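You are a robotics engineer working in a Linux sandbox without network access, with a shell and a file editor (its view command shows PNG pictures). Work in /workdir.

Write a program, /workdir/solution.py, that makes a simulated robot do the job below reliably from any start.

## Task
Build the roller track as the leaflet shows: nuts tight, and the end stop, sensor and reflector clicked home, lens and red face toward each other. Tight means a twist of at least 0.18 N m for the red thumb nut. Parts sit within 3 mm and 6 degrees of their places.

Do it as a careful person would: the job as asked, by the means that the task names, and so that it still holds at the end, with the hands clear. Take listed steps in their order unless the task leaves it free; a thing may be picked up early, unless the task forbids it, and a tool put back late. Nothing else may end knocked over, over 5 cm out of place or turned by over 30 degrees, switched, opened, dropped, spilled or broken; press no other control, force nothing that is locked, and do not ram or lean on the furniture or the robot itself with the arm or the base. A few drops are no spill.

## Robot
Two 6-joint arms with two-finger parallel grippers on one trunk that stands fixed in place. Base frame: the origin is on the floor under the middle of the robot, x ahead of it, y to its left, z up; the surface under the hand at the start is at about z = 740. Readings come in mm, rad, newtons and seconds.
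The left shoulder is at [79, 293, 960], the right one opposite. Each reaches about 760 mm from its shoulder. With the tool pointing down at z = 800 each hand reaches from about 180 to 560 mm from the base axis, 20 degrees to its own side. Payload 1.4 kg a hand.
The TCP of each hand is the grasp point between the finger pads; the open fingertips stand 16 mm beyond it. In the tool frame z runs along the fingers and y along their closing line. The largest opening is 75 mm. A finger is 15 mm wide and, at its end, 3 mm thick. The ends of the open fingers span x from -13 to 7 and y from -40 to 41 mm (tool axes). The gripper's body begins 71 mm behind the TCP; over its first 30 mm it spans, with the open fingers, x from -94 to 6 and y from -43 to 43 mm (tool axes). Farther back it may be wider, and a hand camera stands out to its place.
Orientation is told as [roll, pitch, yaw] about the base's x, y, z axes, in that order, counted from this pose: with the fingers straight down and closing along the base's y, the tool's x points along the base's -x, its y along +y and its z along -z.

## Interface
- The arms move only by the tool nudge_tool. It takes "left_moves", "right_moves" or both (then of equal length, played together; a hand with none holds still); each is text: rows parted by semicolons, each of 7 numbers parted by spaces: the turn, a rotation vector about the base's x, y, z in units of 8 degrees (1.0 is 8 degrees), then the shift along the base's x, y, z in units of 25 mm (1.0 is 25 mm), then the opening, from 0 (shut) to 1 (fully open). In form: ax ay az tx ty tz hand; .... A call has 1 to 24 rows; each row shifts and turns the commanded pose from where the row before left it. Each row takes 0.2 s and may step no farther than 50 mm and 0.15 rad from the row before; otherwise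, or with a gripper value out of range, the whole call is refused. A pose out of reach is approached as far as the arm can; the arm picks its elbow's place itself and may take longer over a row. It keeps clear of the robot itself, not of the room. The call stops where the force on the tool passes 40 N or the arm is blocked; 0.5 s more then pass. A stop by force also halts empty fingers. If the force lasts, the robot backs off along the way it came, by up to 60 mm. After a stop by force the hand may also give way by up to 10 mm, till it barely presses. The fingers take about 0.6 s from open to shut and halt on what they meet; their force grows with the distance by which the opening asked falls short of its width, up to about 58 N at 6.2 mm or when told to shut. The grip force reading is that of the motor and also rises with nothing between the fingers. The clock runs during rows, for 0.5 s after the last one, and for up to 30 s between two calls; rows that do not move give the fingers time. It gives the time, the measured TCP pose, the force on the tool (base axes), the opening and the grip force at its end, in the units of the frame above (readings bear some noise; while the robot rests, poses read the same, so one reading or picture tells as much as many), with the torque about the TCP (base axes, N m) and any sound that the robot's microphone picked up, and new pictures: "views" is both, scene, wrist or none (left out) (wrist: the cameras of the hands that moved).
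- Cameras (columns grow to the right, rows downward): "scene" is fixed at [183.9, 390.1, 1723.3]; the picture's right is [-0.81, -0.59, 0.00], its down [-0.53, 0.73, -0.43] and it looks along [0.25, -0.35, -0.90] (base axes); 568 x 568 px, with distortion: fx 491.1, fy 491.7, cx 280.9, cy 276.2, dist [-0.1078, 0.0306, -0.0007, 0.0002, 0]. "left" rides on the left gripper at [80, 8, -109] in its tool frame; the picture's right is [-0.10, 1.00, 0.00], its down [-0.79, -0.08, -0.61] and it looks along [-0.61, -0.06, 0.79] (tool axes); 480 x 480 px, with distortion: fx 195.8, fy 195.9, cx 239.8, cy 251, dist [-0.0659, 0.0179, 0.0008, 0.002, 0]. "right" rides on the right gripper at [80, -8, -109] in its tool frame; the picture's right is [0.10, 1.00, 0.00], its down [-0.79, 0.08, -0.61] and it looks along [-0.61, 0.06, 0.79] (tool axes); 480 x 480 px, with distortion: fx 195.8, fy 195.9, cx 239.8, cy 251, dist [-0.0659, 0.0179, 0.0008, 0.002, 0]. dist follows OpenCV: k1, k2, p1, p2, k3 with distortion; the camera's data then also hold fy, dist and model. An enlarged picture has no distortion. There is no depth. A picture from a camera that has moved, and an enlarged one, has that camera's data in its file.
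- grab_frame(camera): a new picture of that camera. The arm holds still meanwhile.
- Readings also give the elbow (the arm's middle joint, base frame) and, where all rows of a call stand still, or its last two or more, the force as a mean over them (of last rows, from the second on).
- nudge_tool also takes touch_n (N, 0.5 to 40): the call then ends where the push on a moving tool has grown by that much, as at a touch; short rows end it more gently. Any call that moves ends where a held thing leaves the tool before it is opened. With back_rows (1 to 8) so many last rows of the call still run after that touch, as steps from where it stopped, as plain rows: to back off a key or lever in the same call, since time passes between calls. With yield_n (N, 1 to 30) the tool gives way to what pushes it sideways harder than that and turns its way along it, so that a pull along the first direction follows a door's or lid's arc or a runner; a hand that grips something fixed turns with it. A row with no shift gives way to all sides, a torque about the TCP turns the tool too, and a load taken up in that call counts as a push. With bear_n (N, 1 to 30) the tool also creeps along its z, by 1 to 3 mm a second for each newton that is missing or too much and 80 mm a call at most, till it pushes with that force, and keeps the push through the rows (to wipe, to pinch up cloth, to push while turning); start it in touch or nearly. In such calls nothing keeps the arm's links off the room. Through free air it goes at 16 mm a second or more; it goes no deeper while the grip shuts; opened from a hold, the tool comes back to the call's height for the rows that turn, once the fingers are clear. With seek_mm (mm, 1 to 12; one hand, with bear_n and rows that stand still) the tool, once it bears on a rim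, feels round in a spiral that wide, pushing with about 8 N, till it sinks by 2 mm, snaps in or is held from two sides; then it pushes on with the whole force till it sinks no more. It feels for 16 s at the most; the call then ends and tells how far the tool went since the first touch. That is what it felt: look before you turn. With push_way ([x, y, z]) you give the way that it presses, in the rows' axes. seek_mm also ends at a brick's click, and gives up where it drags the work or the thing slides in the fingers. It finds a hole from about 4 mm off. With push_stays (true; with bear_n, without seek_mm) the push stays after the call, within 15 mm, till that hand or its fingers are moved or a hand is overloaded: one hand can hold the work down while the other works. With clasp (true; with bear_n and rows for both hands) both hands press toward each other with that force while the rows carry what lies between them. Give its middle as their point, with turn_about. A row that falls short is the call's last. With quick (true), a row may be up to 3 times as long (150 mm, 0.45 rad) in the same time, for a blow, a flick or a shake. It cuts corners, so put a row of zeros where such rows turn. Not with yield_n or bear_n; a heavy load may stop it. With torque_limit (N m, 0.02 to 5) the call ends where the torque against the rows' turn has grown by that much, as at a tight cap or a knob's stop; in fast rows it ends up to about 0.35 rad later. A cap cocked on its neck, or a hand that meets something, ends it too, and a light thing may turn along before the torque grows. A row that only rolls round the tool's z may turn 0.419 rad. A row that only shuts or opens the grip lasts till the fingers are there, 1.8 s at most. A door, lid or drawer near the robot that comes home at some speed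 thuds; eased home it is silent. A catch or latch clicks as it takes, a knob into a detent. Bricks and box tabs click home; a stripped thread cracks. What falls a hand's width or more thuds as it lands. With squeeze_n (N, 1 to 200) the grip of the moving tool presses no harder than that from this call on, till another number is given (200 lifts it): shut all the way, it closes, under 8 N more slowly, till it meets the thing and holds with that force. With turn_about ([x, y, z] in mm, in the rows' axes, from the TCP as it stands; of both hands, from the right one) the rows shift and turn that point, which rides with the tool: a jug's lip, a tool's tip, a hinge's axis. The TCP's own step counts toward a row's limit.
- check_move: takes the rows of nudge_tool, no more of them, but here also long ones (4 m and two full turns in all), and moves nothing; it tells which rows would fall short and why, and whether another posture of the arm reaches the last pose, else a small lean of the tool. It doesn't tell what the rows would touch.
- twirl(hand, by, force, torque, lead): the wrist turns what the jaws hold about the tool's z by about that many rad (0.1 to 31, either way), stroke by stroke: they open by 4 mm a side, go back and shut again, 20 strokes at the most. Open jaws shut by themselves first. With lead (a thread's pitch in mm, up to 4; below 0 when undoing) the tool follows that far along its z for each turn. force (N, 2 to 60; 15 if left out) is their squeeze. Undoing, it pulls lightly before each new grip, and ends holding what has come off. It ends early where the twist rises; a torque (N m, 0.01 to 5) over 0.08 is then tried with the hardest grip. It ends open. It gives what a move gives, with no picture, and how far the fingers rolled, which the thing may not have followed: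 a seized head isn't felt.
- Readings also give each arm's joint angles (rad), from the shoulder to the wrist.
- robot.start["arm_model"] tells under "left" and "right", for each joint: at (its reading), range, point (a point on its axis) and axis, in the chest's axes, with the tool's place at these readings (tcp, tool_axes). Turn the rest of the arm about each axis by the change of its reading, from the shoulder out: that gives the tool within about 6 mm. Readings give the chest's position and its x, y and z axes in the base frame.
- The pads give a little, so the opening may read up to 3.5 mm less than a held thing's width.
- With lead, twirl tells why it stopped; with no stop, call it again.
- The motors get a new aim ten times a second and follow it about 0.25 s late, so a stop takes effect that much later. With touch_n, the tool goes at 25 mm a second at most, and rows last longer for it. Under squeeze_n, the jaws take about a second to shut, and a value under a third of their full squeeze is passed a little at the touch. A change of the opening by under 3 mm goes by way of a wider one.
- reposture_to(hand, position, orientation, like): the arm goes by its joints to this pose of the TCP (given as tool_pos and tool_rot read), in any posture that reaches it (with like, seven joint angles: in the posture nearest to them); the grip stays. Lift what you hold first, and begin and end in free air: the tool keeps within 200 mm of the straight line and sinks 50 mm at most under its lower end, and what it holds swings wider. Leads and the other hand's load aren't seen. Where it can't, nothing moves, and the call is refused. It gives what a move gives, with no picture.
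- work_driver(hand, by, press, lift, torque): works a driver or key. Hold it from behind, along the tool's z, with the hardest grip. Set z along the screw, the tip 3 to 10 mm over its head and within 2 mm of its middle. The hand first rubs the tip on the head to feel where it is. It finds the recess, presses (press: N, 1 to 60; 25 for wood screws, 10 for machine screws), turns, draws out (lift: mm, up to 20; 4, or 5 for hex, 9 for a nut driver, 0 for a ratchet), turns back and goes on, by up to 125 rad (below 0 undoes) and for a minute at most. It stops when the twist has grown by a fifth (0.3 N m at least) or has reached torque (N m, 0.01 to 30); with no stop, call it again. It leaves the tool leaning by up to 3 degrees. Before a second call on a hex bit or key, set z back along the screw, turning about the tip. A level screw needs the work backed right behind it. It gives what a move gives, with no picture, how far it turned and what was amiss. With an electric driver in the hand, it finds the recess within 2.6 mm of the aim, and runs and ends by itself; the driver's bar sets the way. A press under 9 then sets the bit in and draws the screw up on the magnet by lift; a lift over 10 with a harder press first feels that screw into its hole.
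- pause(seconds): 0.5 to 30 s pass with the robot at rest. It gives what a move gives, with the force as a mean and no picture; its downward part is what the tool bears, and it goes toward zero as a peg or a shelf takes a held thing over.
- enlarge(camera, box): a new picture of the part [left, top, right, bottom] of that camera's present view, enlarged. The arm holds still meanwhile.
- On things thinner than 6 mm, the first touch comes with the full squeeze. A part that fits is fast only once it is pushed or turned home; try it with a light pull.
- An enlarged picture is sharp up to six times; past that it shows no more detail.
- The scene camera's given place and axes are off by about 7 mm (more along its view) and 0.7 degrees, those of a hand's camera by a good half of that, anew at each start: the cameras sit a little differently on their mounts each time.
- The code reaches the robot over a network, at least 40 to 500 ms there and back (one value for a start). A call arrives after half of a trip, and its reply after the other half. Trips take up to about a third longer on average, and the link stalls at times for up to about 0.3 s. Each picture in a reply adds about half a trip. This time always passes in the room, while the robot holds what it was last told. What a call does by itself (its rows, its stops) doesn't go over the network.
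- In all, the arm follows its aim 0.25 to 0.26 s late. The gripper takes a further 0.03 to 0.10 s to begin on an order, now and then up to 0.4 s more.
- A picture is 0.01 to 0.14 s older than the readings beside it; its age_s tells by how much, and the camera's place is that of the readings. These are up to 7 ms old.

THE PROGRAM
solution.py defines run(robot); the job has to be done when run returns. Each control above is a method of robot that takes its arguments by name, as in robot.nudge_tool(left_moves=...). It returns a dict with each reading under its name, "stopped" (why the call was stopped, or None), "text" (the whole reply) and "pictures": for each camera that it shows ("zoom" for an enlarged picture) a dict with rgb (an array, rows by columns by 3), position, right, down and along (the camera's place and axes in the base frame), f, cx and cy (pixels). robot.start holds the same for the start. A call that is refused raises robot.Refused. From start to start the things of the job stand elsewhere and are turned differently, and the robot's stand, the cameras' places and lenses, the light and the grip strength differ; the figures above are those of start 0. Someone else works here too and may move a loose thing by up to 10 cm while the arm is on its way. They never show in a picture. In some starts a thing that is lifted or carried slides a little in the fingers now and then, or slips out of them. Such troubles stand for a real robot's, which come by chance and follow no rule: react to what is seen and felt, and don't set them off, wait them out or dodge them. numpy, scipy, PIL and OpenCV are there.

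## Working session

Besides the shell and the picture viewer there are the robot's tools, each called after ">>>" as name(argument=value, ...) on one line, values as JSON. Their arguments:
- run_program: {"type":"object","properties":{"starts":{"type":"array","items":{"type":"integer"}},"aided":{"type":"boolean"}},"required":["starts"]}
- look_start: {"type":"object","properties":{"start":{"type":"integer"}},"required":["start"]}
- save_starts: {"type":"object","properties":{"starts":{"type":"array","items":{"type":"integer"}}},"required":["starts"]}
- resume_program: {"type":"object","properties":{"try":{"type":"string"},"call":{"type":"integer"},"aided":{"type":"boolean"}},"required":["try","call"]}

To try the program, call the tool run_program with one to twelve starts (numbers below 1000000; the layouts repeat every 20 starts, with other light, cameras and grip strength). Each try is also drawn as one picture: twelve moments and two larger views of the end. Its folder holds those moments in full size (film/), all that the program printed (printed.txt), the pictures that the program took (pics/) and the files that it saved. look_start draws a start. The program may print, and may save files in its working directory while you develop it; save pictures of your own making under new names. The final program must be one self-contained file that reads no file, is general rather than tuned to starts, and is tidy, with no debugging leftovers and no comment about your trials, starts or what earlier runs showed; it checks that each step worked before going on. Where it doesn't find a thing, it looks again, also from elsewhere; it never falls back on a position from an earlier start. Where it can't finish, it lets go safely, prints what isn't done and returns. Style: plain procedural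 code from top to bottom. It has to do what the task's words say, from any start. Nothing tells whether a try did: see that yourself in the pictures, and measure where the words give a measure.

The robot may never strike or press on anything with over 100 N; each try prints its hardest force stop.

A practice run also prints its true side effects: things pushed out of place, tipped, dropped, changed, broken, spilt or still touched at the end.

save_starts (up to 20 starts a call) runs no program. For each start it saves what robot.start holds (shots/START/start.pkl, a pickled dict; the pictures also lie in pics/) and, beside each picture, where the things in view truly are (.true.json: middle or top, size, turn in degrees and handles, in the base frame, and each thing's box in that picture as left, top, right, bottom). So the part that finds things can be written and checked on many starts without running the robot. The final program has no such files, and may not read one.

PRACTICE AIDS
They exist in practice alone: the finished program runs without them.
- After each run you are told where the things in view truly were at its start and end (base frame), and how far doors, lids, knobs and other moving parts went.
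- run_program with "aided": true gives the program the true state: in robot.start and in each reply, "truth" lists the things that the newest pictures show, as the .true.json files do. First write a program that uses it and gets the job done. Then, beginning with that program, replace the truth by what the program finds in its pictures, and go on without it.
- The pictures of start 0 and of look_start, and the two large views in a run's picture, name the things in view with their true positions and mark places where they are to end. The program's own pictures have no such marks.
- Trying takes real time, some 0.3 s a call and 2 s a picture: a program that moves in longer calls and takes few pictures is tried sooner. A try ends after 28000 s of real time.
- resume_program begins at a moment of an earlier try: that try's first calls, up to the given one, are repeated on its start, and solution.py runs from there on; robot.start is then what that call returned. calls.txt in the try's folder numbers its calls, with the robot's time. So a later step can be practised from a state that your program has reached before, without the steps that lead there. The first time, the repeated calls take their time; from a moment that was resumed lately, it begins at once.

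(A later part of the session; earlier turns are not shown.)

```bash
cd /workdir; cat src/c_models.py
```

```text
# ---------------------------------------------------------------- models of the things

MARK, GREEN, GREY, BLACK, BLUE, YELLOW, RED, ORANGE, WOOD, NOTHING, HAND = range(11)


def new_model():
    return {'solids': [], 'points': np.zeros((0, 3)), 'tangents': np.zeros((0, 3)), 'tubes': [], 'colours': set()}


def add_line(model, a, b, margin=0.7):
    a, b = np.array(a, float), np.array(b, float)
    length = np.linalg.norm(b - a)
    along = np.linspace(margin, length - margin, max(int(length - 2 * margin) + 1, 1))
    model['points'] = np.vstack([model['points'], a + along[:, None] * (b - a) / length])
    model['tangents'] = np.vstack([model['tangents'], np.tile((b - a) / length, (len(along), 1))])


def add_ring(model, centre, axis, radius):
    u = unit(np.cross(axis, [0.3, 0.5, 0.8]))
    v = np.cross(axis, u)
    angle = np.linspace(0, 2 * np.pi, int(max(24, 6 * radius)), endpoint=False)[:, None]
    model['points'] = np.vstack([model['points'], centre + radius * (np.cos(angle) * u + np.sin(angle) * v)])
    model['tangents'] = np.vstack([model['tangents'], np.cos(angle) * v - np.sin(angle) * u])


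def add_hull(model, corners, colour, side_colour=None):
    corners = np.array(corners, float)
    planes = np.unique(np.round(ConvexHull(corners).equations, 5), axis=0)
    colours = np.where(np.abs(planes[:, 2]) < 0.5, side_colour or colour, colour)
    centre = corners.mean(0)
    model['colours'].add(colour)
    model['solids'].append({'planes': planes, 'colours': colours, 'centre': centre, 'corners': corners,
                            'reach': np.linalg.norm(corners - centre, axis=1).max()})


def add_box(model, xs, ys, zs, colour, edges='all', side_colour=None):
    add_hull(model, [(x, y, z) for x in xs for y in ys for z in zs], colour, side_colour)
    ring = [(xs[0], ys[0]), (xs[1], ys[0]), (xs[1], ys[1]), (xs[0], ys[1])]
    for a, b in zip(ring, ring[1:] + ring[:1]):
        if edges:
            add_line(model, (*a, zs[1]), (*b, zs[1]))
        if edges == 'all':
            add_line(model, (*a, zs[0]), (*b, zs[0]))
            add_line(model, (*a, zs[0]), (*a, zs[1]))


def add_tube(model, a, b, radius, colour, rings=(0, 1), sides=True):
    a, b = np.array(a, float), np.array(b, float)
    axis, half = unit(b - a), np.linalg.norm(b - a) / 2
    model['colours'].add(colour)
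    model['solids'].append({'axis': axis, 'half': half, 'radius': radius, 'colour': colour, 'centre': (a + b) / 2,
                            'corners': np.array([a, b]), 'reach': np.hypot(half, radius)})
    for end in rings:
        add_ring(model, (a, b)[end], axis, radius)
    if sides:
        model['tubes'].append((a, b, radius))


def both(half, middle=0.0):
    return middle - half, middle + half


def add_hole(model, x, height, radius):
    for a, b in ((height - 1, height + 0.05), (1, -0.05)):
        add_tube(model, (x, 0, a), (x, 0, b), radius, MARK, rings=(1,), sides=False)


# In the plate's frame x runs toward the end stop and y away from the label; z starts at the table.
PLATE_TOP, STUD_TOP, SOCKET_TOP = 12.0, 70.0, 24.5
RAIL_HEIGHT, STRIP_HEIGHT, NUT_HEIGHT, NECK = 34.0, 12.0, 15.0, 51.0
STUD_X, STUD_Y = 125.0, 62.0
NOTCHES = 32.0 * np.arange(-3, 4)
CRADLE_NOTCHES = 36.0 * np.arange(-3, 4)
SOCKET_X, SOCKET_Y, SLOT_X = 64.0, 94.0, 156.0


def plate_model():
    model = new_model()
    add_box(model, both(169.6), both(107.5), (0, PLATE_TOP), GREY, edges='top', side_colour=GREEN)
    add_box(model, (-110.2, 9.8), (-100.7, -82.8), (PLATE_TOP, PLATE_TOP + 0.1), MARK, edges='top')
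    add_box(model, both(8.75, SLOT_X), both(29.55), (PLATE_TOP, SOCKET_TOP), BLACK)
    for side in (-1, 1):
        add_box(model, both(10.7, SOCKET_X), both(10.7, side * SOCKET_Y), (PLATE_TOP, SOCKET_TOP), BLACK)
        for x in both(STUD_X):
            add_tube(model, (x, side * STUD_Y, PLATE_TOP), (x, side * STUD_Y, STUD_TOP - 0.7), 2.8, GREY)
    return model


def rail_model():
    model, top = new_model(), RAIL_HEIGHT
    add_box(model, both(140), both(8), (0, 25), BLUE, edges=None)
    ends = [[(-140, 0), (-140, top)]]
    for x in NOTCHES:
        ends += [[(x - 5, top), (x - 3.1, top - 2.3), (x - 3.1, 25)], [(x + 3.1, 25), (x + 3.1, top - 2.3), (x + 5, top)]]
    ends.append([(140, top), (140, 0)])
    for start, end in zip(ends[::2], ends[1::2]):
        add_hull(model, [(x, y, z) for x, z in start + end for y in both(8)], BLUE)
    profile = sum(ends, [])
    for (x, z), (next_x, next_z) in zip(profile, profile[1:] + profile[:1]):
        add_line(model, (x, -8, z), (x, 8, z))
        for y in both(8):
            add_line(model, (x, y, z), (next_x, y, next_z))
    for x in both(STUD_X):
        add_hole(model, x, top, 3.6)
    return model


def strip_model():
    model = new_model()
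    add_box(model, both(140), both(8), (0, STRIP_HEIGHT), YELLOW)
    for x in both(STUD_X):
        add_hole(model, x, STRIP_HEIGHT, 3.7)
    return model


def roller_model(colour):
    model = new_model()
    add_tube(model, (-51.7, 0, 0), (51.7, 0, 0), 9, colour, sides=colour != GREY)    # steel mirrors what is beside it
    for side in (-1, 1):
        add_tube(model, (side * 51.7, 0, 0), (side * 67, 0, 0), 2.5, GREY, rings=(1,))
    return model


def nut_model():
    model = new_model()
    add_tube(model, (0, 0, 0), (0, 0, 5.2), 7, RED, rings=(0,))
    add_tube(model, (0, 0, 5.2), (0, 0, NUT_HEIGHT), 13, RED)
    add_hole(model, 0, NUT_HEIGHT, 3.2)
    return model


def stop_model():
    model = new_model()
    add_box(model, both(25), both(4), (0, 60), BLACK)
    return model


def sensor_model():
    """The lens looks along +x, and so points the black triangle on top."""
    model = new_model()
    add_box(model, both(5.5), both(5.5), (0, NECK), BLACK)
    add_box(model, both(11.2), both(9.5), (NECK, 77.5), YELLOW)
    add_tube(model, (11.2, 0, 64), (14.2, 0, 64), 5.5, MARK, rings=(1,), sides=False)
    add_hull(model, [(x, y, z) for x, y in ((8, 0), (-6.5, -6.2), (-6.5, 6.2)) for z in (77, 77.6)], BLACK)
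    return model


def reflector_model():
    """The red face looks along +x."""
    model = new_model()
    add_box(model, both(5.5), both(5.5), (0, NECK), BLACK)
    add_box(model, (-4.7, 5.3), both(11.4), (NECK, 80), BLACK)
    add_box(model, (5.3, 6), both(10.4), (52, 79.3), RED)
    return model


def cradle_model():
    model = new_model()
    add_box(model, both(128), both(62), (0, 4), WOOD, edges=None)
    cuts = np.r_[-128, np.add.outer(CRADLE_NOTCHES, both(3.6)).ravel(), 128]
    for ys in ((-62, -56), (56, 62)):
        add_box(model, both(128), ys, (4, 17.5), WOOD, edges=None)
        for xs in zip(cuts[::2], cuts[1::2]):
            add_box(model, xs, ys, (17.5, 23.3), WOOD, edges='top')
    return model


def holder_model():
    model = new_model()
    add_box(model, both(95), both(35), (0, 6), WOOD, edges='top', side_colour=GREEN)
    for xs, ys in ((both(9, 65), both(30)), (both(11, -5), both(11)), (both(11, -70), both(11))):
        add_box(model, xs, ys, (6, 14.4), WOOD, edges='top')
    return model


def table_model(outline):
    model = new_model()
    add_hull(model, [(x, y, z) for x, y in outline for z in (-30, 0)], GREEN)
    return model


@lru_cache(maxsize=32)
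def finger_model(opening):
    """The true outline of both fingers, in the tool's frame."""
    model = new_model()
    cuts = ((16, 5.7, -5.3, 0, 2.73), (0, 6.4, -19, 0, 5.03), (-12.6, 7.1, -28.9, 0.5, 6.77), (-45, 7.1, -54.4, 1.5, 20.2))
    for side in (-1, 1):
        rings = [[(x, side * (opening / 2 + y), z) for x, y in ((front, inner), (front, outer), (back, inner), (back, inner + 2))]
                 for z, front, back, inner, outer in cuts]
        for low, high in zip(rings, rings[1:]):
            add_hull(model, low + high, BLACK)
            for a, b in zip(low[:3], high):
                add_line(model, a, b, 0.27)
        for b in rings[0][1:3]:
            add_line(model, rings[0][0], b, 0.27)
    return model


@lru_cache(maxsize=32)
def gripper_model(opening):
    """All of the hand that can run into things."""
    model = new_model()
    model.update(solids=list(finger_model(opening)['solids']), points=finger_model(opening)['points'])
    for side in (-1, 1):
        add_box(model, (-72, 7), sorted((side * opening / 2, side * (opening / 2 + 20))), (-71, -45), BLACK)
    add_box(model, (-94, 7), both(46), (-101, -71), BLACK)
    add_box(model, (-80, 70), both(30), (-190, -101), BLACK)
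    add_box(model, both(15, 80), both(22), both(15, -109), BLACK)
    return model


@lru_cache(maxsize=32)
def hand_model(opening):
    """A generous outline of the hand, which tells what it hides."""
    model = new_model()
    for side in (-1, 1):
        corners = ((8, -1.5, 18.5), (8, 5, 18.5), (-8, -1.5, 18.5), (-8, 5, 18.5), (9, -1.5, -71), (9, 27, -50),
                   (9, 27, -71), (-80, -1.5, -71), (-80, 12, -71))
        add_hull(model, [(x, side * (opening / 2 + y), z) for x, y, z in corners], HAND)
    add_box(model, (-96, 10), both(56), (-105, -60), HAND, edges=None)
    add_tube(model, (-44, 0, -105), (-44, 0, -200), 36, HAND, rings=(), sides=False)
    return model
```

```bash
cd /workdir; cat src/d_vision.py
```

```text
# ---------------------------------------------------------------- pictures

SWELL = 0.3    # by so many pixels blur may make a thing look fatter or thinner


def ramp(x, low, high):
    return np.clip((x - low) / (high - low), 0, 1)


def log_colours(rgb):
    """Greenness, warmth and brightness of each pixel."""
    r, g, b = np.moveaxis(np.log(rgb.astype(np.float32) + 5), -1, 0)
    return g - (r + b) / 2, r - b, (r + g + b) / 3


def colour_cast(picture):
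    """The camera's cast, told by the green table that fills much of the picture."""
    green, warm, light = log_colours(cv2.blur(picture['rgb'], (5, 5)))
    table = (green > 0.125) & (green < 0.45) & (np.abs(warm) < 0.5) & (light > 3.9)
    for _ in range(3):
        middle = np.median(green[table]), np.median(warm[table])
        table = (np.abs(green - middle[0]) < 0.06) & (np.abs(warm - middle[1]) < 0.1) & (light > 3.9)
    return middle[0] - 0.195, middle[1] + 0.09


def make_view(picture, cast):
    """A picture with its lens data and a soft map for each colour of the kit."""
    rgb = picture['rgb'].astype(np.float32)
    green, warm, light = log_colours(cv2.GaussianBlur(rgb, (0, 0), 0.8))
    green, warm = green - cast[0], warm - cast[1]
    maps = np.zeros((HAND + 1,) + green.shape, np.float32)
    maps[GREEN] = ramp(green, 0.06, 0.15) * ramp(warm, -0.75, -0.4) * ramp(warm, 0.6, 0.3)
    table = (maps[GREEN] > 0.9) & (light > 3.8)
    light = light - (np.percentile(light[table], 70) if table.sum() > 3000 else 4.6)
    dull = ramp(np.abs(warm), 0.6, 0.35) * ramp(green, -0.25, -0.15)
    maps[BLACK] = ramp(light, -0.45, -0.9) * dull * ramp(green, 0.22, 0.12)
    maps[GREEN] *= 1 - maps[BLACK]
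    maps[BLUE] = ramp(warm, -0.35, -0.9)
    strong = ramp(warm, 0.45, 1.0)
    hue = green / np.maximum(warm, 0.3)
    maps[YELLOW] = strong * ramp(hue, 0.14, 0.26)
    maps[RED] = ramp(warm, 0.3, 0.8) * ramp(hue, -0.08, -0.22)
    maps[ORANGE] = strong * ramp(hue, 0.26, 0.14) * ramp(hue, -0.22, -0.08) * ramp(warm, 0.7, 1.1)
    maps[WOOD] = ramp(warm, 0.12, 0.25) * ramp(warm, 1.0, 0.7) * ramp(np.abs(green - 0.03), 0.16, 0.08)
    maps[GREY] = ramp(np.abs(green), 0.15, 0.06) * ramp(np.abs(warm), 0.35, 0.2) * ramp(light, -0.9, -0.45)
    return {'rgb': rgb, 'maps': maps, 'light': light, 'f': np.array([picture['f'], picture.get('fy', picture['f'])]),
            'centre': np.array([picture['cx'], picture['cy']]), 'dist': np.array(picture.get('dist', np.zeros(5)), float),
            'size': np.array(green.shape[::-1])}


def distort(xy, dist):
    k1, k2, p1, p2, k3 = dist
    x, y = xy[..., 0], xy[..., 1]
    r2 = x * x + y * y
    gain = 1 + r2 * (k1 + r2 * (k2 + r2 * k3))
    return np.stack([x * gain + 2 * p1 * x * y + p2 * (r2 + 2 * x * x), y * gain + p1 * (r2 + 2 * y * y) + 2 * p2 * x * y], -1)


def project(view, points):
    """Pixels of points that are given in the camera's frame."""
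    xy = np.clip(points[..., :2] / np.maximum(points[..., 2:], 1e-3), -3, 3)
    return distort(xy, view['dist']) * view['f'] + view['centre']


def rays(view, pixels):
    seen = (np.asarray(pixels, float) - view['centre']) / view['f']
    xy = seen.copy()
    for _ in range(12 if view['dist'].any() else 0):
        xy = xy + 0.9 * (seen - distort(xy, view['dist']))
    return unit(np.concatenate([xy, np.ones(xy.shape[:-1] + (1,))], -1))


def inside(view, pixels, margin=3):
    return np.all((pixels > margin) & (pixels < view['size'] - 1 - margin), axis=-1)


def lookup(image, pixels):
    pixels = pixels.astype(np.float32)
    return cv2.remap(image, pixels[..., 0], pixels[..., 1], cv2.INTER_LINEAR, borderMode=cv2.BORDER_REPLICATE)


def cast_rays(directions, bodies):
    """What rays from the camera hit first: distance, colour, surface normal and body number.

    bodies are pairs of a model and its pose in the camera's frame."""
    count = len(directions)
    depth, colour = np.full(count, 1e6), np.full(count, NOTHING)
    normal, owner = np.zeros((count, 3)), np.full(count, -1)
    for number, (model, T) in enumerate(bodies):
        origin, local = inverse(T)[:3, 3], directions @ T[:3, :3]
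        for solid in model['solids']:
            to_centre = solid['centre'] - origin
            along = local @ to_centre
            near = np.nonzero((to_centre @ to_centre - along ** 2 < solid['reach'] ** 2) & (along > -solid['reach']))[0]
            if not len(near):
                continue
            d = local[near]
            if 'planes' in solid:
                n, offset = solid['planes'][:, :3], solid['planes'][:, 3]
                slope = d @ n.T
                t = -(n @ origin + offset) / np.where(np.abs(slope) < 1e-9, 1e-9, slope)
                entries = np.where(slope < 0, t, -1e9)
                face = entries.argmax(1)
                enter, leave = entries.max(1), np.where(slope >= 0, t, 1e9).min(1)
                faces, shades = n[face], solid['colours'][face]
            else:
                axis = solid['axis']
                slope, height = d @ axis, to_centre @ axis
                slope = np.where(np.abs(slope) < 1e-9, 1e-9, slope)
                flat, centre = d - slope[:, None] * axis, to_centre - height * axis
                a, b = np.maximum((flat ** 2).sum(1), 1e-12), flat @ centre
                root = b * b - a * (centre @ centre - solid['radius'] ** 2)
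                width = np.sqrt(np.maximum(root, 0)) / a
                cap, wall = height / slope - solid['half'] / np.abs(slope), b / a - width
                enter = np.maximum(cap, wall)
                leave = np.where(root > 0, np.minimum(height / slope + solid['half'] / np.abs(slope), b / a + width), -1)
                faces = np.where((cap > wall)[:, None], -np.sign(slope)[:, None] * axis, unit(flat * wall[:, None] - centre))
                shades = np.full(len(d), solid['colour'])
            hit = (enter < leave) & (enter > 0) & (enter < depth[near])
            rows = near[hit]
            depth[rows], colour[rows], owner[rows] = enter[hit], shades[hit], number
            normal[rows] = faces[hit] @ T[:3, :3].T
    return depth, colour, normal, owner


def edge_samples(view, model, T, others, spacing):
    """Points on those edges of the model that the camera sees, with the colour on either side and the side that is outside."""
    points, tangents = [model['points']], [model['tangents']]
    eye = inverse(T)[:3, 3]
    for a, b, radius in model['tubes']:
        axis, length = unit(b - a), np.linalg.norm(b - a)
        out = eye - a - ((eye - a) @ axis) * axis
        lean = radius / max(np.linalg.norm(out), radius)
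        along = np.arange(0.7, length - 0.5)[:, None]
        for sign in (1, -1):
            points.append(a + along * axis + radius * (lean * unit(out) + sign * np.sqrt(1 - lean ** 2) * np.cross(axis, unit(out))))
            tangents.append(np.tile(axis, (len(along), 1)))
    points, tangents = np.vstack(points), np.vstack(tangents)
    seen = apply(T, points)
    pixels = project(view, seen)
    step = project(view, apply(T, points + 0.1 * tangents)) - pixels
    length = np.where((seen[:, 2] > 10) & inside(view, pixels, 5), 10 * np.linalg.norm(step, axis=1), 0)
    keep = np.nonzero(np.diff(np.floor(np.cumsum(np.minimum(length, spacing)) / spacing), prepend=0) > 0)[0]
    points, tangents, seen, pixels = points[keep], tangents[keep], seen[keep], pixels[keep]
    across = unit(step[keep])[:, ::-1] * [-1, 1]
    probes = pixels + np.array([-2.5, -0.3, 0.3, 2.5])[:, None, None] * across
    depth, colour, normal, owner = cast_rays(rays(view, probes).reshape(-1, 3), [(model, T)] + others)
    depth, colour, owner = (a.reshape(4, -1) for a in (depth, colour, owner))
    normal = normal.reshape(4, -1, 3)
    distance = np.linalg.norm(seen, axis=1)
    slack = 1.5 + 4 * distance / view['f'][0]
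    clear = (depth[1:3].min(0) > distance - slack) & (depth[1:3].max(0) > distance - 0.5 * slack) & (owner[1:3] == 0).any(0)
    clear &= (colour[0] == colour[1]) & (colour[2] == colour[3]) & (colour != HAND).all(0)
    flat = ((normal[0] * normal[1]).sum(1) > 0.5) & ((normal[2] * normal[3]).sum(1) > 0.5)
    crease = flat & (((normal[1] * normal[2]).sum(1) < 0.8) | (np.abs(depth[1] - depth[2]) > 2 * slack))
    good = clear & ((colour[1] != colour[2]) | (crease & (colour[1] != GREEN) & (colour[1] != BLACK)))
    colour = np.where(np.isin(colour[1:3], (MARK, NOTHING)).any(0), MARK, colour[1:3])
    outside = (owner[1] == 0).astype(float) - (owner[2] == 0)
    return points[good], tangents[good], colour[0][good], colour[1][good], outside[good]


def colour_steps(view, places, before, after):
    """How much each place has of the colour before an edge rather than the colour after it."""
    value = np.zeros(places.shape[:2], np.float32)
    for colours, sign in ((before, 1), (after, -1)):
        for colour in np.unique(colours):
            rows = colours == colour
            value[rows] += sign * lookup(view['maps'][colour], places[rows])
    return value


def find_edges(view, pixels, across, before, after, reach):
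    """For each sample the offset (pixels) to the matching edge of the picture, and a weight."""
    span = int(reach) + 5
    offsets = np.arange(-span, span + 0.1, 0.5)
    places = pixels[:, None] + offsets[None, :, None] * across[:, None]
    sideways = 1.2 * across[:, None, ::-1] * [1, -1]
    profile = sum(lookup(view['rgb'], places + k * sideways) for k in (-1, 0, 1)) / 3
    value = colour_steps(view, places, before, after)
    step = sum(np.roll(value, k, 1) - np.roll(value, -k, 1) for k in (2, 4, 6)) / 3
    contrast = np.linalg.norm(np.roll(profile, -3, 1) - np.roll(profile, 3, 1), axis=2)
    same = before == after
    step = np.minimum(step, 1.2) * ramp(contrast, 3, 15) + 0.15 * ramp(contrast, 0, 150) * (step > 0.3)
    step[same] = 0.6 * contrast[same] / (contrast[same] + 12) if reach <= 3 else 0
    step = np.where(np.abs(offsets) <= reach, step * (1 - 0.35 * (offsets / reach) ** 2), 0)
    best, rows = step.argmax(1), np.arange(len(pixels))
    strength = step[rows, best]
    for _ in range(2):
        window = np.clip(best[:, None] + np.arange(-5, 6), 0, len(offsets) - 1)
        local = profile[rows[:, None], window] ** 2.6    # blur is even in linear light
        slope = (np.diff(local, axis=1) * unit(local[:, -1] - local[:, 0])[:, None]).sum(2)
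        slope = np.maximum(slope - 0.3 * slope.max(1, keepdims=True), 0) + 1e-6
        found = offsets[best] + (slope * np.arange(-2.25, 2.3, 0.5)).sum(1) / slope.sum(1)
        best = np.clip(np.round((found + span) * 2).astype(int), 0, len(offsets) - 1)
    return found, ramp(strength, 0.2, 0.6) * np.where(same, 0.5, 1) * inside(view, pixels + found[:, None] * across)


def edge_rows(view, T, points, tangents):
    """Pixels and normals of edge samples, and how a nudge of the body moves each along its normal."""
    seen = apply(T, points)
    pixels = project(view, seen)
    slopes = np.stack([project(view, seen + 0.01 * axis) - pixels for axis in np.eye(3)], -1) / 0.01
    across = unit(np.einsum('nij,nj->ni', slopes, tangents @ T[:3, :3].T))[:, ::-1] * [-1, 1]
    linear = np.einsum('ni,nij->nj', across, slopes)
    return pixels, across, np.hstack([linear, np.cross(seen - T[:3, 3], linear)])


def best_slide(view, pixels, across, before, after, reach):
    """The shift in the picture that best lays the model's outline on the colours."""
    rows = np.nonzero(before != after)[0]
    rows = rows[::max(1, len(rows) // 150)]
    stride = max(1.5, reach / 16)
    grid = np.mgrid[-16:17, -16:17].reshape(2, -1).T * stride
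    grid = grid[np.linalg.norm(grid, axis=1) <= reach]
    score = 0
    for sign in (-1, 1):
        places = (pixels[rows] + sign * (1.5 + stride) * across[rows])[:, None] + grid
        score = score - sign * (colour_steps(view, places, before[rows], after[rows]) * inside(view, places, 0)).mean(0)
    return grid[np.argmax(score * (1 - 0.3 * (grid ** 2).sum(1) / reach ** 2))]


def fit_model(view, model, guess, spread, others):
    """Fits a model's pose in the camera's frame, from a guess with the covariance spread.

    Gives the pose, the information that the picture alone holds about it, the middle and the number of the
    samples on the outline, the share of them that was found, that share for the worst way of moving,
    and which samples of holes and marks were found."""
    T, prior = guess, np.linalg.inv(spread)
    spacing = np.clip(len(model['points']) * view['f'][0] / np.linalg.norm(T[:3, 3]) / 150, 2.5, 4)
    failed = {'pose': guess, 'information': np.zeros((6, 6)), 'middle': guess[:3, 3], 'count': 0, 'share': 0.0, 'support': 0.0, 'marks': []}
    points, tangents, before, after, outside = edge_samples(view, model, T, others, spacing)
    if (before != after).sum() < 8:
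        return failed
    pixels, across, J = edge_rows(view, T, points, tangents)
    doubt = 2.5 * np.sqrt(np.mean(np.einsum('ni,ij,nj->n', J, spread, J)))
    if doubt > 5:
        slide = best_slide(view, pixels, across, before, after, min(1.3 * doubt, 130))
        weight = 20 / len(J) / max(1.5, doubt / 12) ** 2
        T = nudged(T, np.linalg.solve(weight * J.T @ J + prior, weight * J.T @ (across @ slide)))
    for reach in [r for r in (24, 16, 11, 8) if r < 0.6 * doubt] + [6, 4, 3, 2.5, 2]:
        if reach not in (4, 2.5):
            points, tangents, before, after, outside = edge_samples(view, model, T, others, spacing)
        if (before != after).sum() < 8:
            return failed
        pixels, across, J = edge_rows(view, T, points, tangents)
        found, weight = find_edges(view, pixels, across, before, after, reach)
        noise = max(0.35, reach / 6)
        base = weight * min(spacing / 8, 60 / max(weight.sum(), 1)) / noise ** 2
        miss = found
        for width in (3, 2, 1.5, 1, 1):
            w = base / (1 + (miss / (1.5 * noise * width)) ** 2) ** 2
            swell = w * outside / (w @ outside ** 2 + 1 / SWELL ** 2)
            weighed = J * w[:, None] - np.outer(swell, (w * outside) @ J)
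            H = weighed.T @ J
            d = np.linalg.solve(H + prior, weighed.T @ found + prior @ gap(guess, T))
            miss = found - J @ d - outside * (swell @ (found - J @ d))
        T = nudged(T, d)
    outline = before != after
    matched = (weight > 0.3) & (np.abs(miss) < 1.2)
    told = outline | (before == MARK)
    floor = 3 * np.diag(np.repeat((J ** 2).mean(0).reshape(2, 3).sum(1), 3))
    support = eigh(J[told & matched].T @ J[told & matched] + floor, J[told].T @ J[told] + floor, eigvals_only=True)[0]
    return {'pose': T, 'information': H, 'middle': apply(T, points).mean(0), 'count': int(outline.sum()),
            'share': matched[outline].mean(), 'support': support, 'marks': matched[before == MARK]}
```

```bash
cd /workdir; cat src/e_belief.py
```

```text
# ---------------------------------------------------------------- what the robot believes

# frames: for each name its parent, its pose there, its model and its six places in the covariance.
# A hand's pose follows from the joint readings, their backlash, steady offsets and a passing wobble.
frames, arms, session = {}, {}, {}
BACKLASH = np.array([35, 10, 8, 8, 10, 12]) * 1e-4
WOBBLE = 0.0028
VIEWS_KEPT = 16
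LYING = (4, 4, 0.1, 0.001, 0.001, 0.04)
TUMBLED = (2.5, 2.5, 2.5, 0.08, 0.08, 0.08)
SLIDING = np.array([0.7, 0.03, 1, 0.0005, 0.02, 0.0005])
SEATED = (0.5, 0.5, 0.15, 0.001, 0.001, 0.003)
RANGE_ERROR = 0.015


def camera_mount(hand):
    return shift(80, 8 * SIDE[hand], -109) @ rot_z(5.71 * SIDE[hand]) @ rot_y(-37.7) @ rot_z(90)


def new_slot(sigmas):
    size = len(session['cov'])
    session['cov'] = np.pad(session['cov'], (0, 6))
    session['cov'][size:, size:] = np.diag(np.square(sigmas))
    return slice(size, size + 6)


def put(name, parent, pose, sigmas, model=None):
    """Enters a thing, or enters it anew, with errors of its own."""
    if name not in frames:
        frames[name] = {'slot': new_slot(sigmas), 'model': None}
    frames[name].update(parent=parent, pose=pose, model=model or frames[name]['model'])
    slot = frames[name]['slot']
    session['cov'][slot] = session['cov'][:, slot] = 0
    doubt(name, sigmas)


def doubt(name, sigmas):
    slot = arms[name]['wobble slot'] if name in HANDS else frames[name]['slot']
    session['cov'][slot, slot] += np.diag(np.square(np.broadcast_to(sigmas, 6)))


def true_joints(hand):
    arm = arms[hand]
    return arm['read'] - arm['play'] * arm['backlash'] + arm['offsets'] + arm['wobble']


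def where(name):
    if name is None:
        return np.eye(4)
    return forward(name, true_joints(name)) if name in HANDS else where(frames[name]['parent']) @ frames[name]['pose']


def relative(name, base):
    return inverse(where(base)) @ where(name)


def carried(slopes, start, end):
    """How a nudge of the pose start moves the pose end that rides on it."""
    return np.vstack([slopes[:3] + np.cross(slopes[3:].T, end[:3, 3] - start[:3, 3]).T, slopes[3:]])


def in_axes(T):
    return np.kron(np.eye(2), T[:3, :3])


def slopes_of(name):
    """How each error in the covariance nudges a frame."""
    slopes = np.zeros((6, len(session['cov'])))
    if name in HANDS:
        arm, J = arms[name], jacobian(name, true_joints(name))[1]
        slopes[:, arm['offsets slot']], slopes[:, arm['wobble slot']], slopes[:, arm['backlash slot']] = J, J, -J * arm['play']
    elif name is not None:
        parent = frames[name]['parent']
        slopes = carried(slopes_of(parent), where(parent), where(name))
        slopes[:, frames[name]['slot']] += in_axes(where(parent))
    return slopes


def relative_slopes(name, base):
    return in_axes(where(base)).T @ (slopes_of(name) - carried(slopes_of(base), where(base), where(name)))


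def sigmas_of(name, base='table'):
    slopes = relative_slopes(name, base)
    return np.sqrt(np.abs(np.diag(slopes @ session['cov'] @ slopes.T)))


def tie(name, parent, source=None):
    """Lets a frame ride on a parent, from where it (or source) is now and with the errors of that."""
    slopes, slot = relative_slopes(source or name, parent), frames[name]['slot']
    cross = slopes @ session['cov']
    own = cross @ slopes.T
    frames[name].update(pose=relative(source or name, parent), parent=parent)
    session['cov'][slot], session['cov'][:, slot] = cross, cross.T
    session['cov'][slot, slot] = own


def confine(name, pose, free):
    """Sets a frame to this pose, but for those of its six freedoms that are marked free."""
    slot = frames[name]['slot']
    frames[name]['pose'] = nudged(pose, gap(frames[name]['pose'], pose) * free)
    session['cov'][slot] *= np.array(free)[:, None]
    session['cov'][:, slot] *= free


def absorb(slopes, information, pull):
    """The Kalman step for a measurement in information form."""
    cross = session['cov'] @ slopes.T
    gain = cross @ np.linalg.inv(np.eye(6) + information @ slopes @ cross)
    change = gain @ pull
    cov = session['cov'] - gain @ information @ cross.T
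    session['cov'] = (cov + cov.T) / 2
    for frame in frames.values():
        frame['pose'] = nudged(frame['pose'], change[frame['slot']])
    for arm in arms.values():
        for error in ('offsets', 'wobble', 'backlash'):
            arm[error] = arm[error] + change[arm[error + ' slot']]


def read_joints(reply, hand):
    T = shift(*reply[hand + '_tool_pos'])
    T[:3, :3] = Rotation.from_euler('xyz', reply[hand + '_tool_rot']).as_matrix()
    return joints_for(hand, T @ TOOL_DOWN)


def take_readings(reply):
    for sound in re.findall(r'snap|click|pop', str(reply.get('heard', ''))):
        session['clicked'] = sound != 'pop'
    for hand, arm in arms.items():
        step = read_joints(reply, hand) - arm['read']
        arm['read'] = arm['read'] + step
        arm['play'] = np.clip(arm['play'] + step / np.maximum(arm['backlash'], 0.001), -1, 1)
        arm['width'] = reply[hand + '_gripper_width']
        arm['force'] = np.array(reply[hand + '_wrist_force'])
        arm['twist'] = reply[hand + '_wrist_torque'][2]
        keep, slot = np.exp(-np.abs(step).sum() / 0.8), arm['wobble slot']
        arm['wobble'] = keep * arm['wobble']
        session['cov'][slot] *= keep
        session['cov'][:, slot] *= keep
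        doubt(hand, np.hypot(WOBBLE * np.sqrt(1 - keep ** 2), np.clip(np.abs(step), 0.0003, 0.001)))
    return reply


def begin(robot):
    frames.clear()
    session.update(robot=robot, cov=np.zeros((0, 0)), casts={}, lenses={}, views=0, fitted={}, turned={}, faced=set(), lost={})
    put('table', None, shift(0, 0, TABLE - 1), (0, 0, 3, 0, 0, 0), table_model([(200, -900), (200, 900), (1200, -900), (1200, 900)]))
    for hand in HANDS:
        q = read_joints(robot.start, hand)
        arms[hand] = {'read': q, 'aim': q, 'opening': 75.0, 'holds': None, 'astray': False, 'loaded': False, 'weight': 0.0,
                      'way': np.zeros(6), 'sag': np.zeros(6), 'stick': STICTION, 'push': np.zeros(6),
                      'play': np.zeros(6), 'offsets': np.zeros(6), 'wobble': np.zeros(6),
                      'backlash': BACKLASH, 'backlash slot': new_slot(0.6 * BACKLASH),
                      'offsets slot': new_slot([0.015, 0.015, 0.015, 0.045, 0.045, 0.045]), 'wobble slot': new_slot([WOBBLE] * 6)}
        put(hand + ' camera', hand, camera_mount(hand), (3.5, 3.5, 3.5, 0.005, 0.005, 0.005))
    take_readings(robot.start)


# ---------------------------------------------------------------- looking

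def things(kind=''):
    return [name for name, frame in frames.items() if frame['model'] and name != 'table' and name.startswith(kind)]


def arm_bodies(hand, q, with_links=True):
    """Models and poses of the parts of an arm that can hide things."""
    T, points = chain(hand, q)[:2]
    links = new_model()
    for a, b in (*zip(points[1:4], points[2:5]), apply(T, [(90, 0, -100), (-44, 0, -150)])) if with_links else ():
        add_tube(links, a, b, 45, HAND, rings=(), sides=False)
    return [(hand_model(arms[hand]['width']), T), (links, np.eye(4))]


def view_from(hand, picture):
    """A view of a picture that a hand's camera has just taken; the place of the camera becomes a frame of its own."""
    view = make_view(picture, session['casts'][hand])
    session['views'] += 1
    frame = f"view {session['views'] % VIEWS_KEPT}"
    put(frame, None, np.eye(4), np.zeros(6))
    tie(frame, None, hand + ' camera')
    to_camera = inverse(where(frame))
    view.update(hand=hand, frame=frame,
                bodies=[(model, to_camera @ T) for side in HANDS for model, T in arm_bodies(side, true_joints(side), side != hand)])
    return view


def snap(hand):
    picture = session['robot'].grab_frame(camera=hand)['pictures'][hand]
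    if hand not in session['casts']:
        session['casts'][hand] = colour_cast(picture)
    view = view_from(hand, picture)
    session['lenses'][hand] = {'frame': hand + ' camera', **{key: view[key] for key in ('f', 'centre', 'dist', 'size')}}
    return view


def pixels_of(view, name, points):
    """Where a view shows points of a frame; those behind the camera are left out."""
    seen = apply(relative(name, view['frame']), points)
    return project(view, seen[seen[:, 2] > 0.3 * np.linalg.norm(seen, axis=1)])


def zoom(hand, name, margin=12):
    """An enlarged view of a thing, or None if it is out of the camera's sight."""
    lens = session['lenses'][hand]
    pixels = pixels_of(lens, name, frames[name]['model']['points'])
    pixels = pixels[inside(lens, pixels)]
    if not len(pixels):
        return None
    half = np.clip(np.ptp(pixels, axis=0).max() / 2 + margin, 40, 200)
    middle = np.clip((pixels.min(0) + pixels.max(0)) / 2, half, lens['size'] - half)
    box = [int(round(v)) for v in (*(middle - half), *(middle + half))]
    return view_from(hand, session['robot'].enlarge(camera=hand, box=box)['pictures']['zoom'])


def surroundings(view, name):
    """What else the view shows.  Fingers that hold the thing are given by their true outline."""
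    to_camera, holder = inverse(where(view['frame'])), frames[name]['parent']
    bodies = [(frames[thing]['model'], to_camera @ where(thing)) for thing in things() + ['table'] if thing != name]
    if holder in HANDS and holder != view['hand']:
        return bodies + [(gripper_model(arms[holder]['width']), to_camera @ where(holder))] + view['bodies'][2 * (holder == 'left'):][:2]
    return bodies + view['bodies']


def try_fit(view, name, model=None, others=None, slack=0.0):
    """Fits a thing in a view, without believing the result yet; slack (mm) widens the search."""
    guess, slopes = relative(name, view['frame']), relative_slopes(name, view['frame'])
    pixel = np.linalg.norm(guess[:3, 3]) / view['f'][0]
    search = 2 * slopes @ session['cov'] @ slopes.T + np.diag(np.repeat([0.5 * pixel, 0.002], 3) ** 2)
    if slack:
        loose = slopes[:, frames[name]['slot']] * slack * play_of(name)
        search += loose @ loose.T
    fit = fit_model(view, model or frames[name]['model'], guess, search, surroundings(view, name) if others is None else others)
    move = gap(fit['pose'], guess)
    errors = np.diag(np.repeat([0.05 + 0.1 * pixel, 0.0007], 3) ** 2)
    errors[:3, :3] += RANGE_ERROR ** 2 * np.outer(fit['middle'], fit['middle'])
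    soften = np.linalg.inv(np.eye(6) + fit['information'] @ errors)
    return {**fit, 'information': soften @ fit['information'], 'pull': soften @ (fit['information'] + np.linalg.inv(search)) @ move,
            'surprise': move @ np.linalg.solve(search, move), 'merit': fit['share'] + fit['support'], 'slack': slack}


def play_of(name):
    """The ways in which a thing may have shifted, for each mm."""
    parent = frames[name]['parent']
    return SLIDING if parent in HANDS else np.array([1, 1, 0, 0, 0, 0.004]) if parent == 'table' else np.repeat([1, 0.004], 3)


def measure(view, name, blame=None, slacks=(4, 10)):
    """Fits a thing in a view and takes the result over.  None: not in sight; False: not where expected.

    A surprise is laid on the thing, or on the frame blame."""
    fixed = name in session['fitted']
    if fixed:
        put(name, 'plate', session['fitted'][name], SEATED)
    fit = try_fit(view, name)
    for slack in () if frames[name]['parent'] == 'plate' else slacks:
        if fit['count'] >= 10 and fit['merit'] < 1.45:
            wider = try_fit(view, name, slack=slack)
            fit = wider if wider['merit'] > fit['merit'] + 0.2 and wider['count'] > 0.6 * fit['count'] else fit
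    note('fit', view, name, fit)
    if fit['count'] < 10:
        return None
    if fit['share'] < 0.6 or fit['support'] < 0.3 or (fixed and fit['surprise'] > 20):
        return False
    if fit['surprise'] > 20 or fit['slack']:
        doubt(blame or name, (fit['slack'] + np.sqrt(fit['surprise'] / 10)) * play_of(name))
    absorb(relative_slopes(name, view['frame']), fit['information'], fit['pull'])
    return True


def likeness(view, model, T, colour):
    """How well the head of a post at the pose T in the camera's frame tells where this colour shows and where not: 1 at best."""
    outline = project(view, apply(T, model['points'][model['points'][:, 2] > NECK]))
    low, high = np.maximum(outline.min(0), 0), np.minimum(outline.max(0), view['size'] - 1)
    pixels = np.stack(np.meshgrid(*np.linspace(low, high, 60).T), -1).reshape(-1, 2)
    directions = rays(view, pixels)
    depth, shown, _, owner = cast_rays(directions, [(model, T)] + view['bodies'])
    head = (owner == 0) & (shown != MARK) & (apply(inverse(T), directions * depth[:, None])[:, 2] > NECK)
    wrong = np.abs(lookup(view['maps'][colour], pixels[None])[0] - (shown == colour))
    return 1 - sum(wrong[group].sum() / (group.sum() + 40) for group in (head & (shown == colour), head & (shown != colour)))


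def measure_fingers(view):
    """Ties the camera to the fingers that it sees."""
    hand = view['hand']
    fit = try_fit(view, hand, finger_model(arms[hand]['width']), [])
    if fit['share'] > 0.7:
        absorb(relative_slopes(hand, view['frame']), fit['information'], fit['pull'])
```

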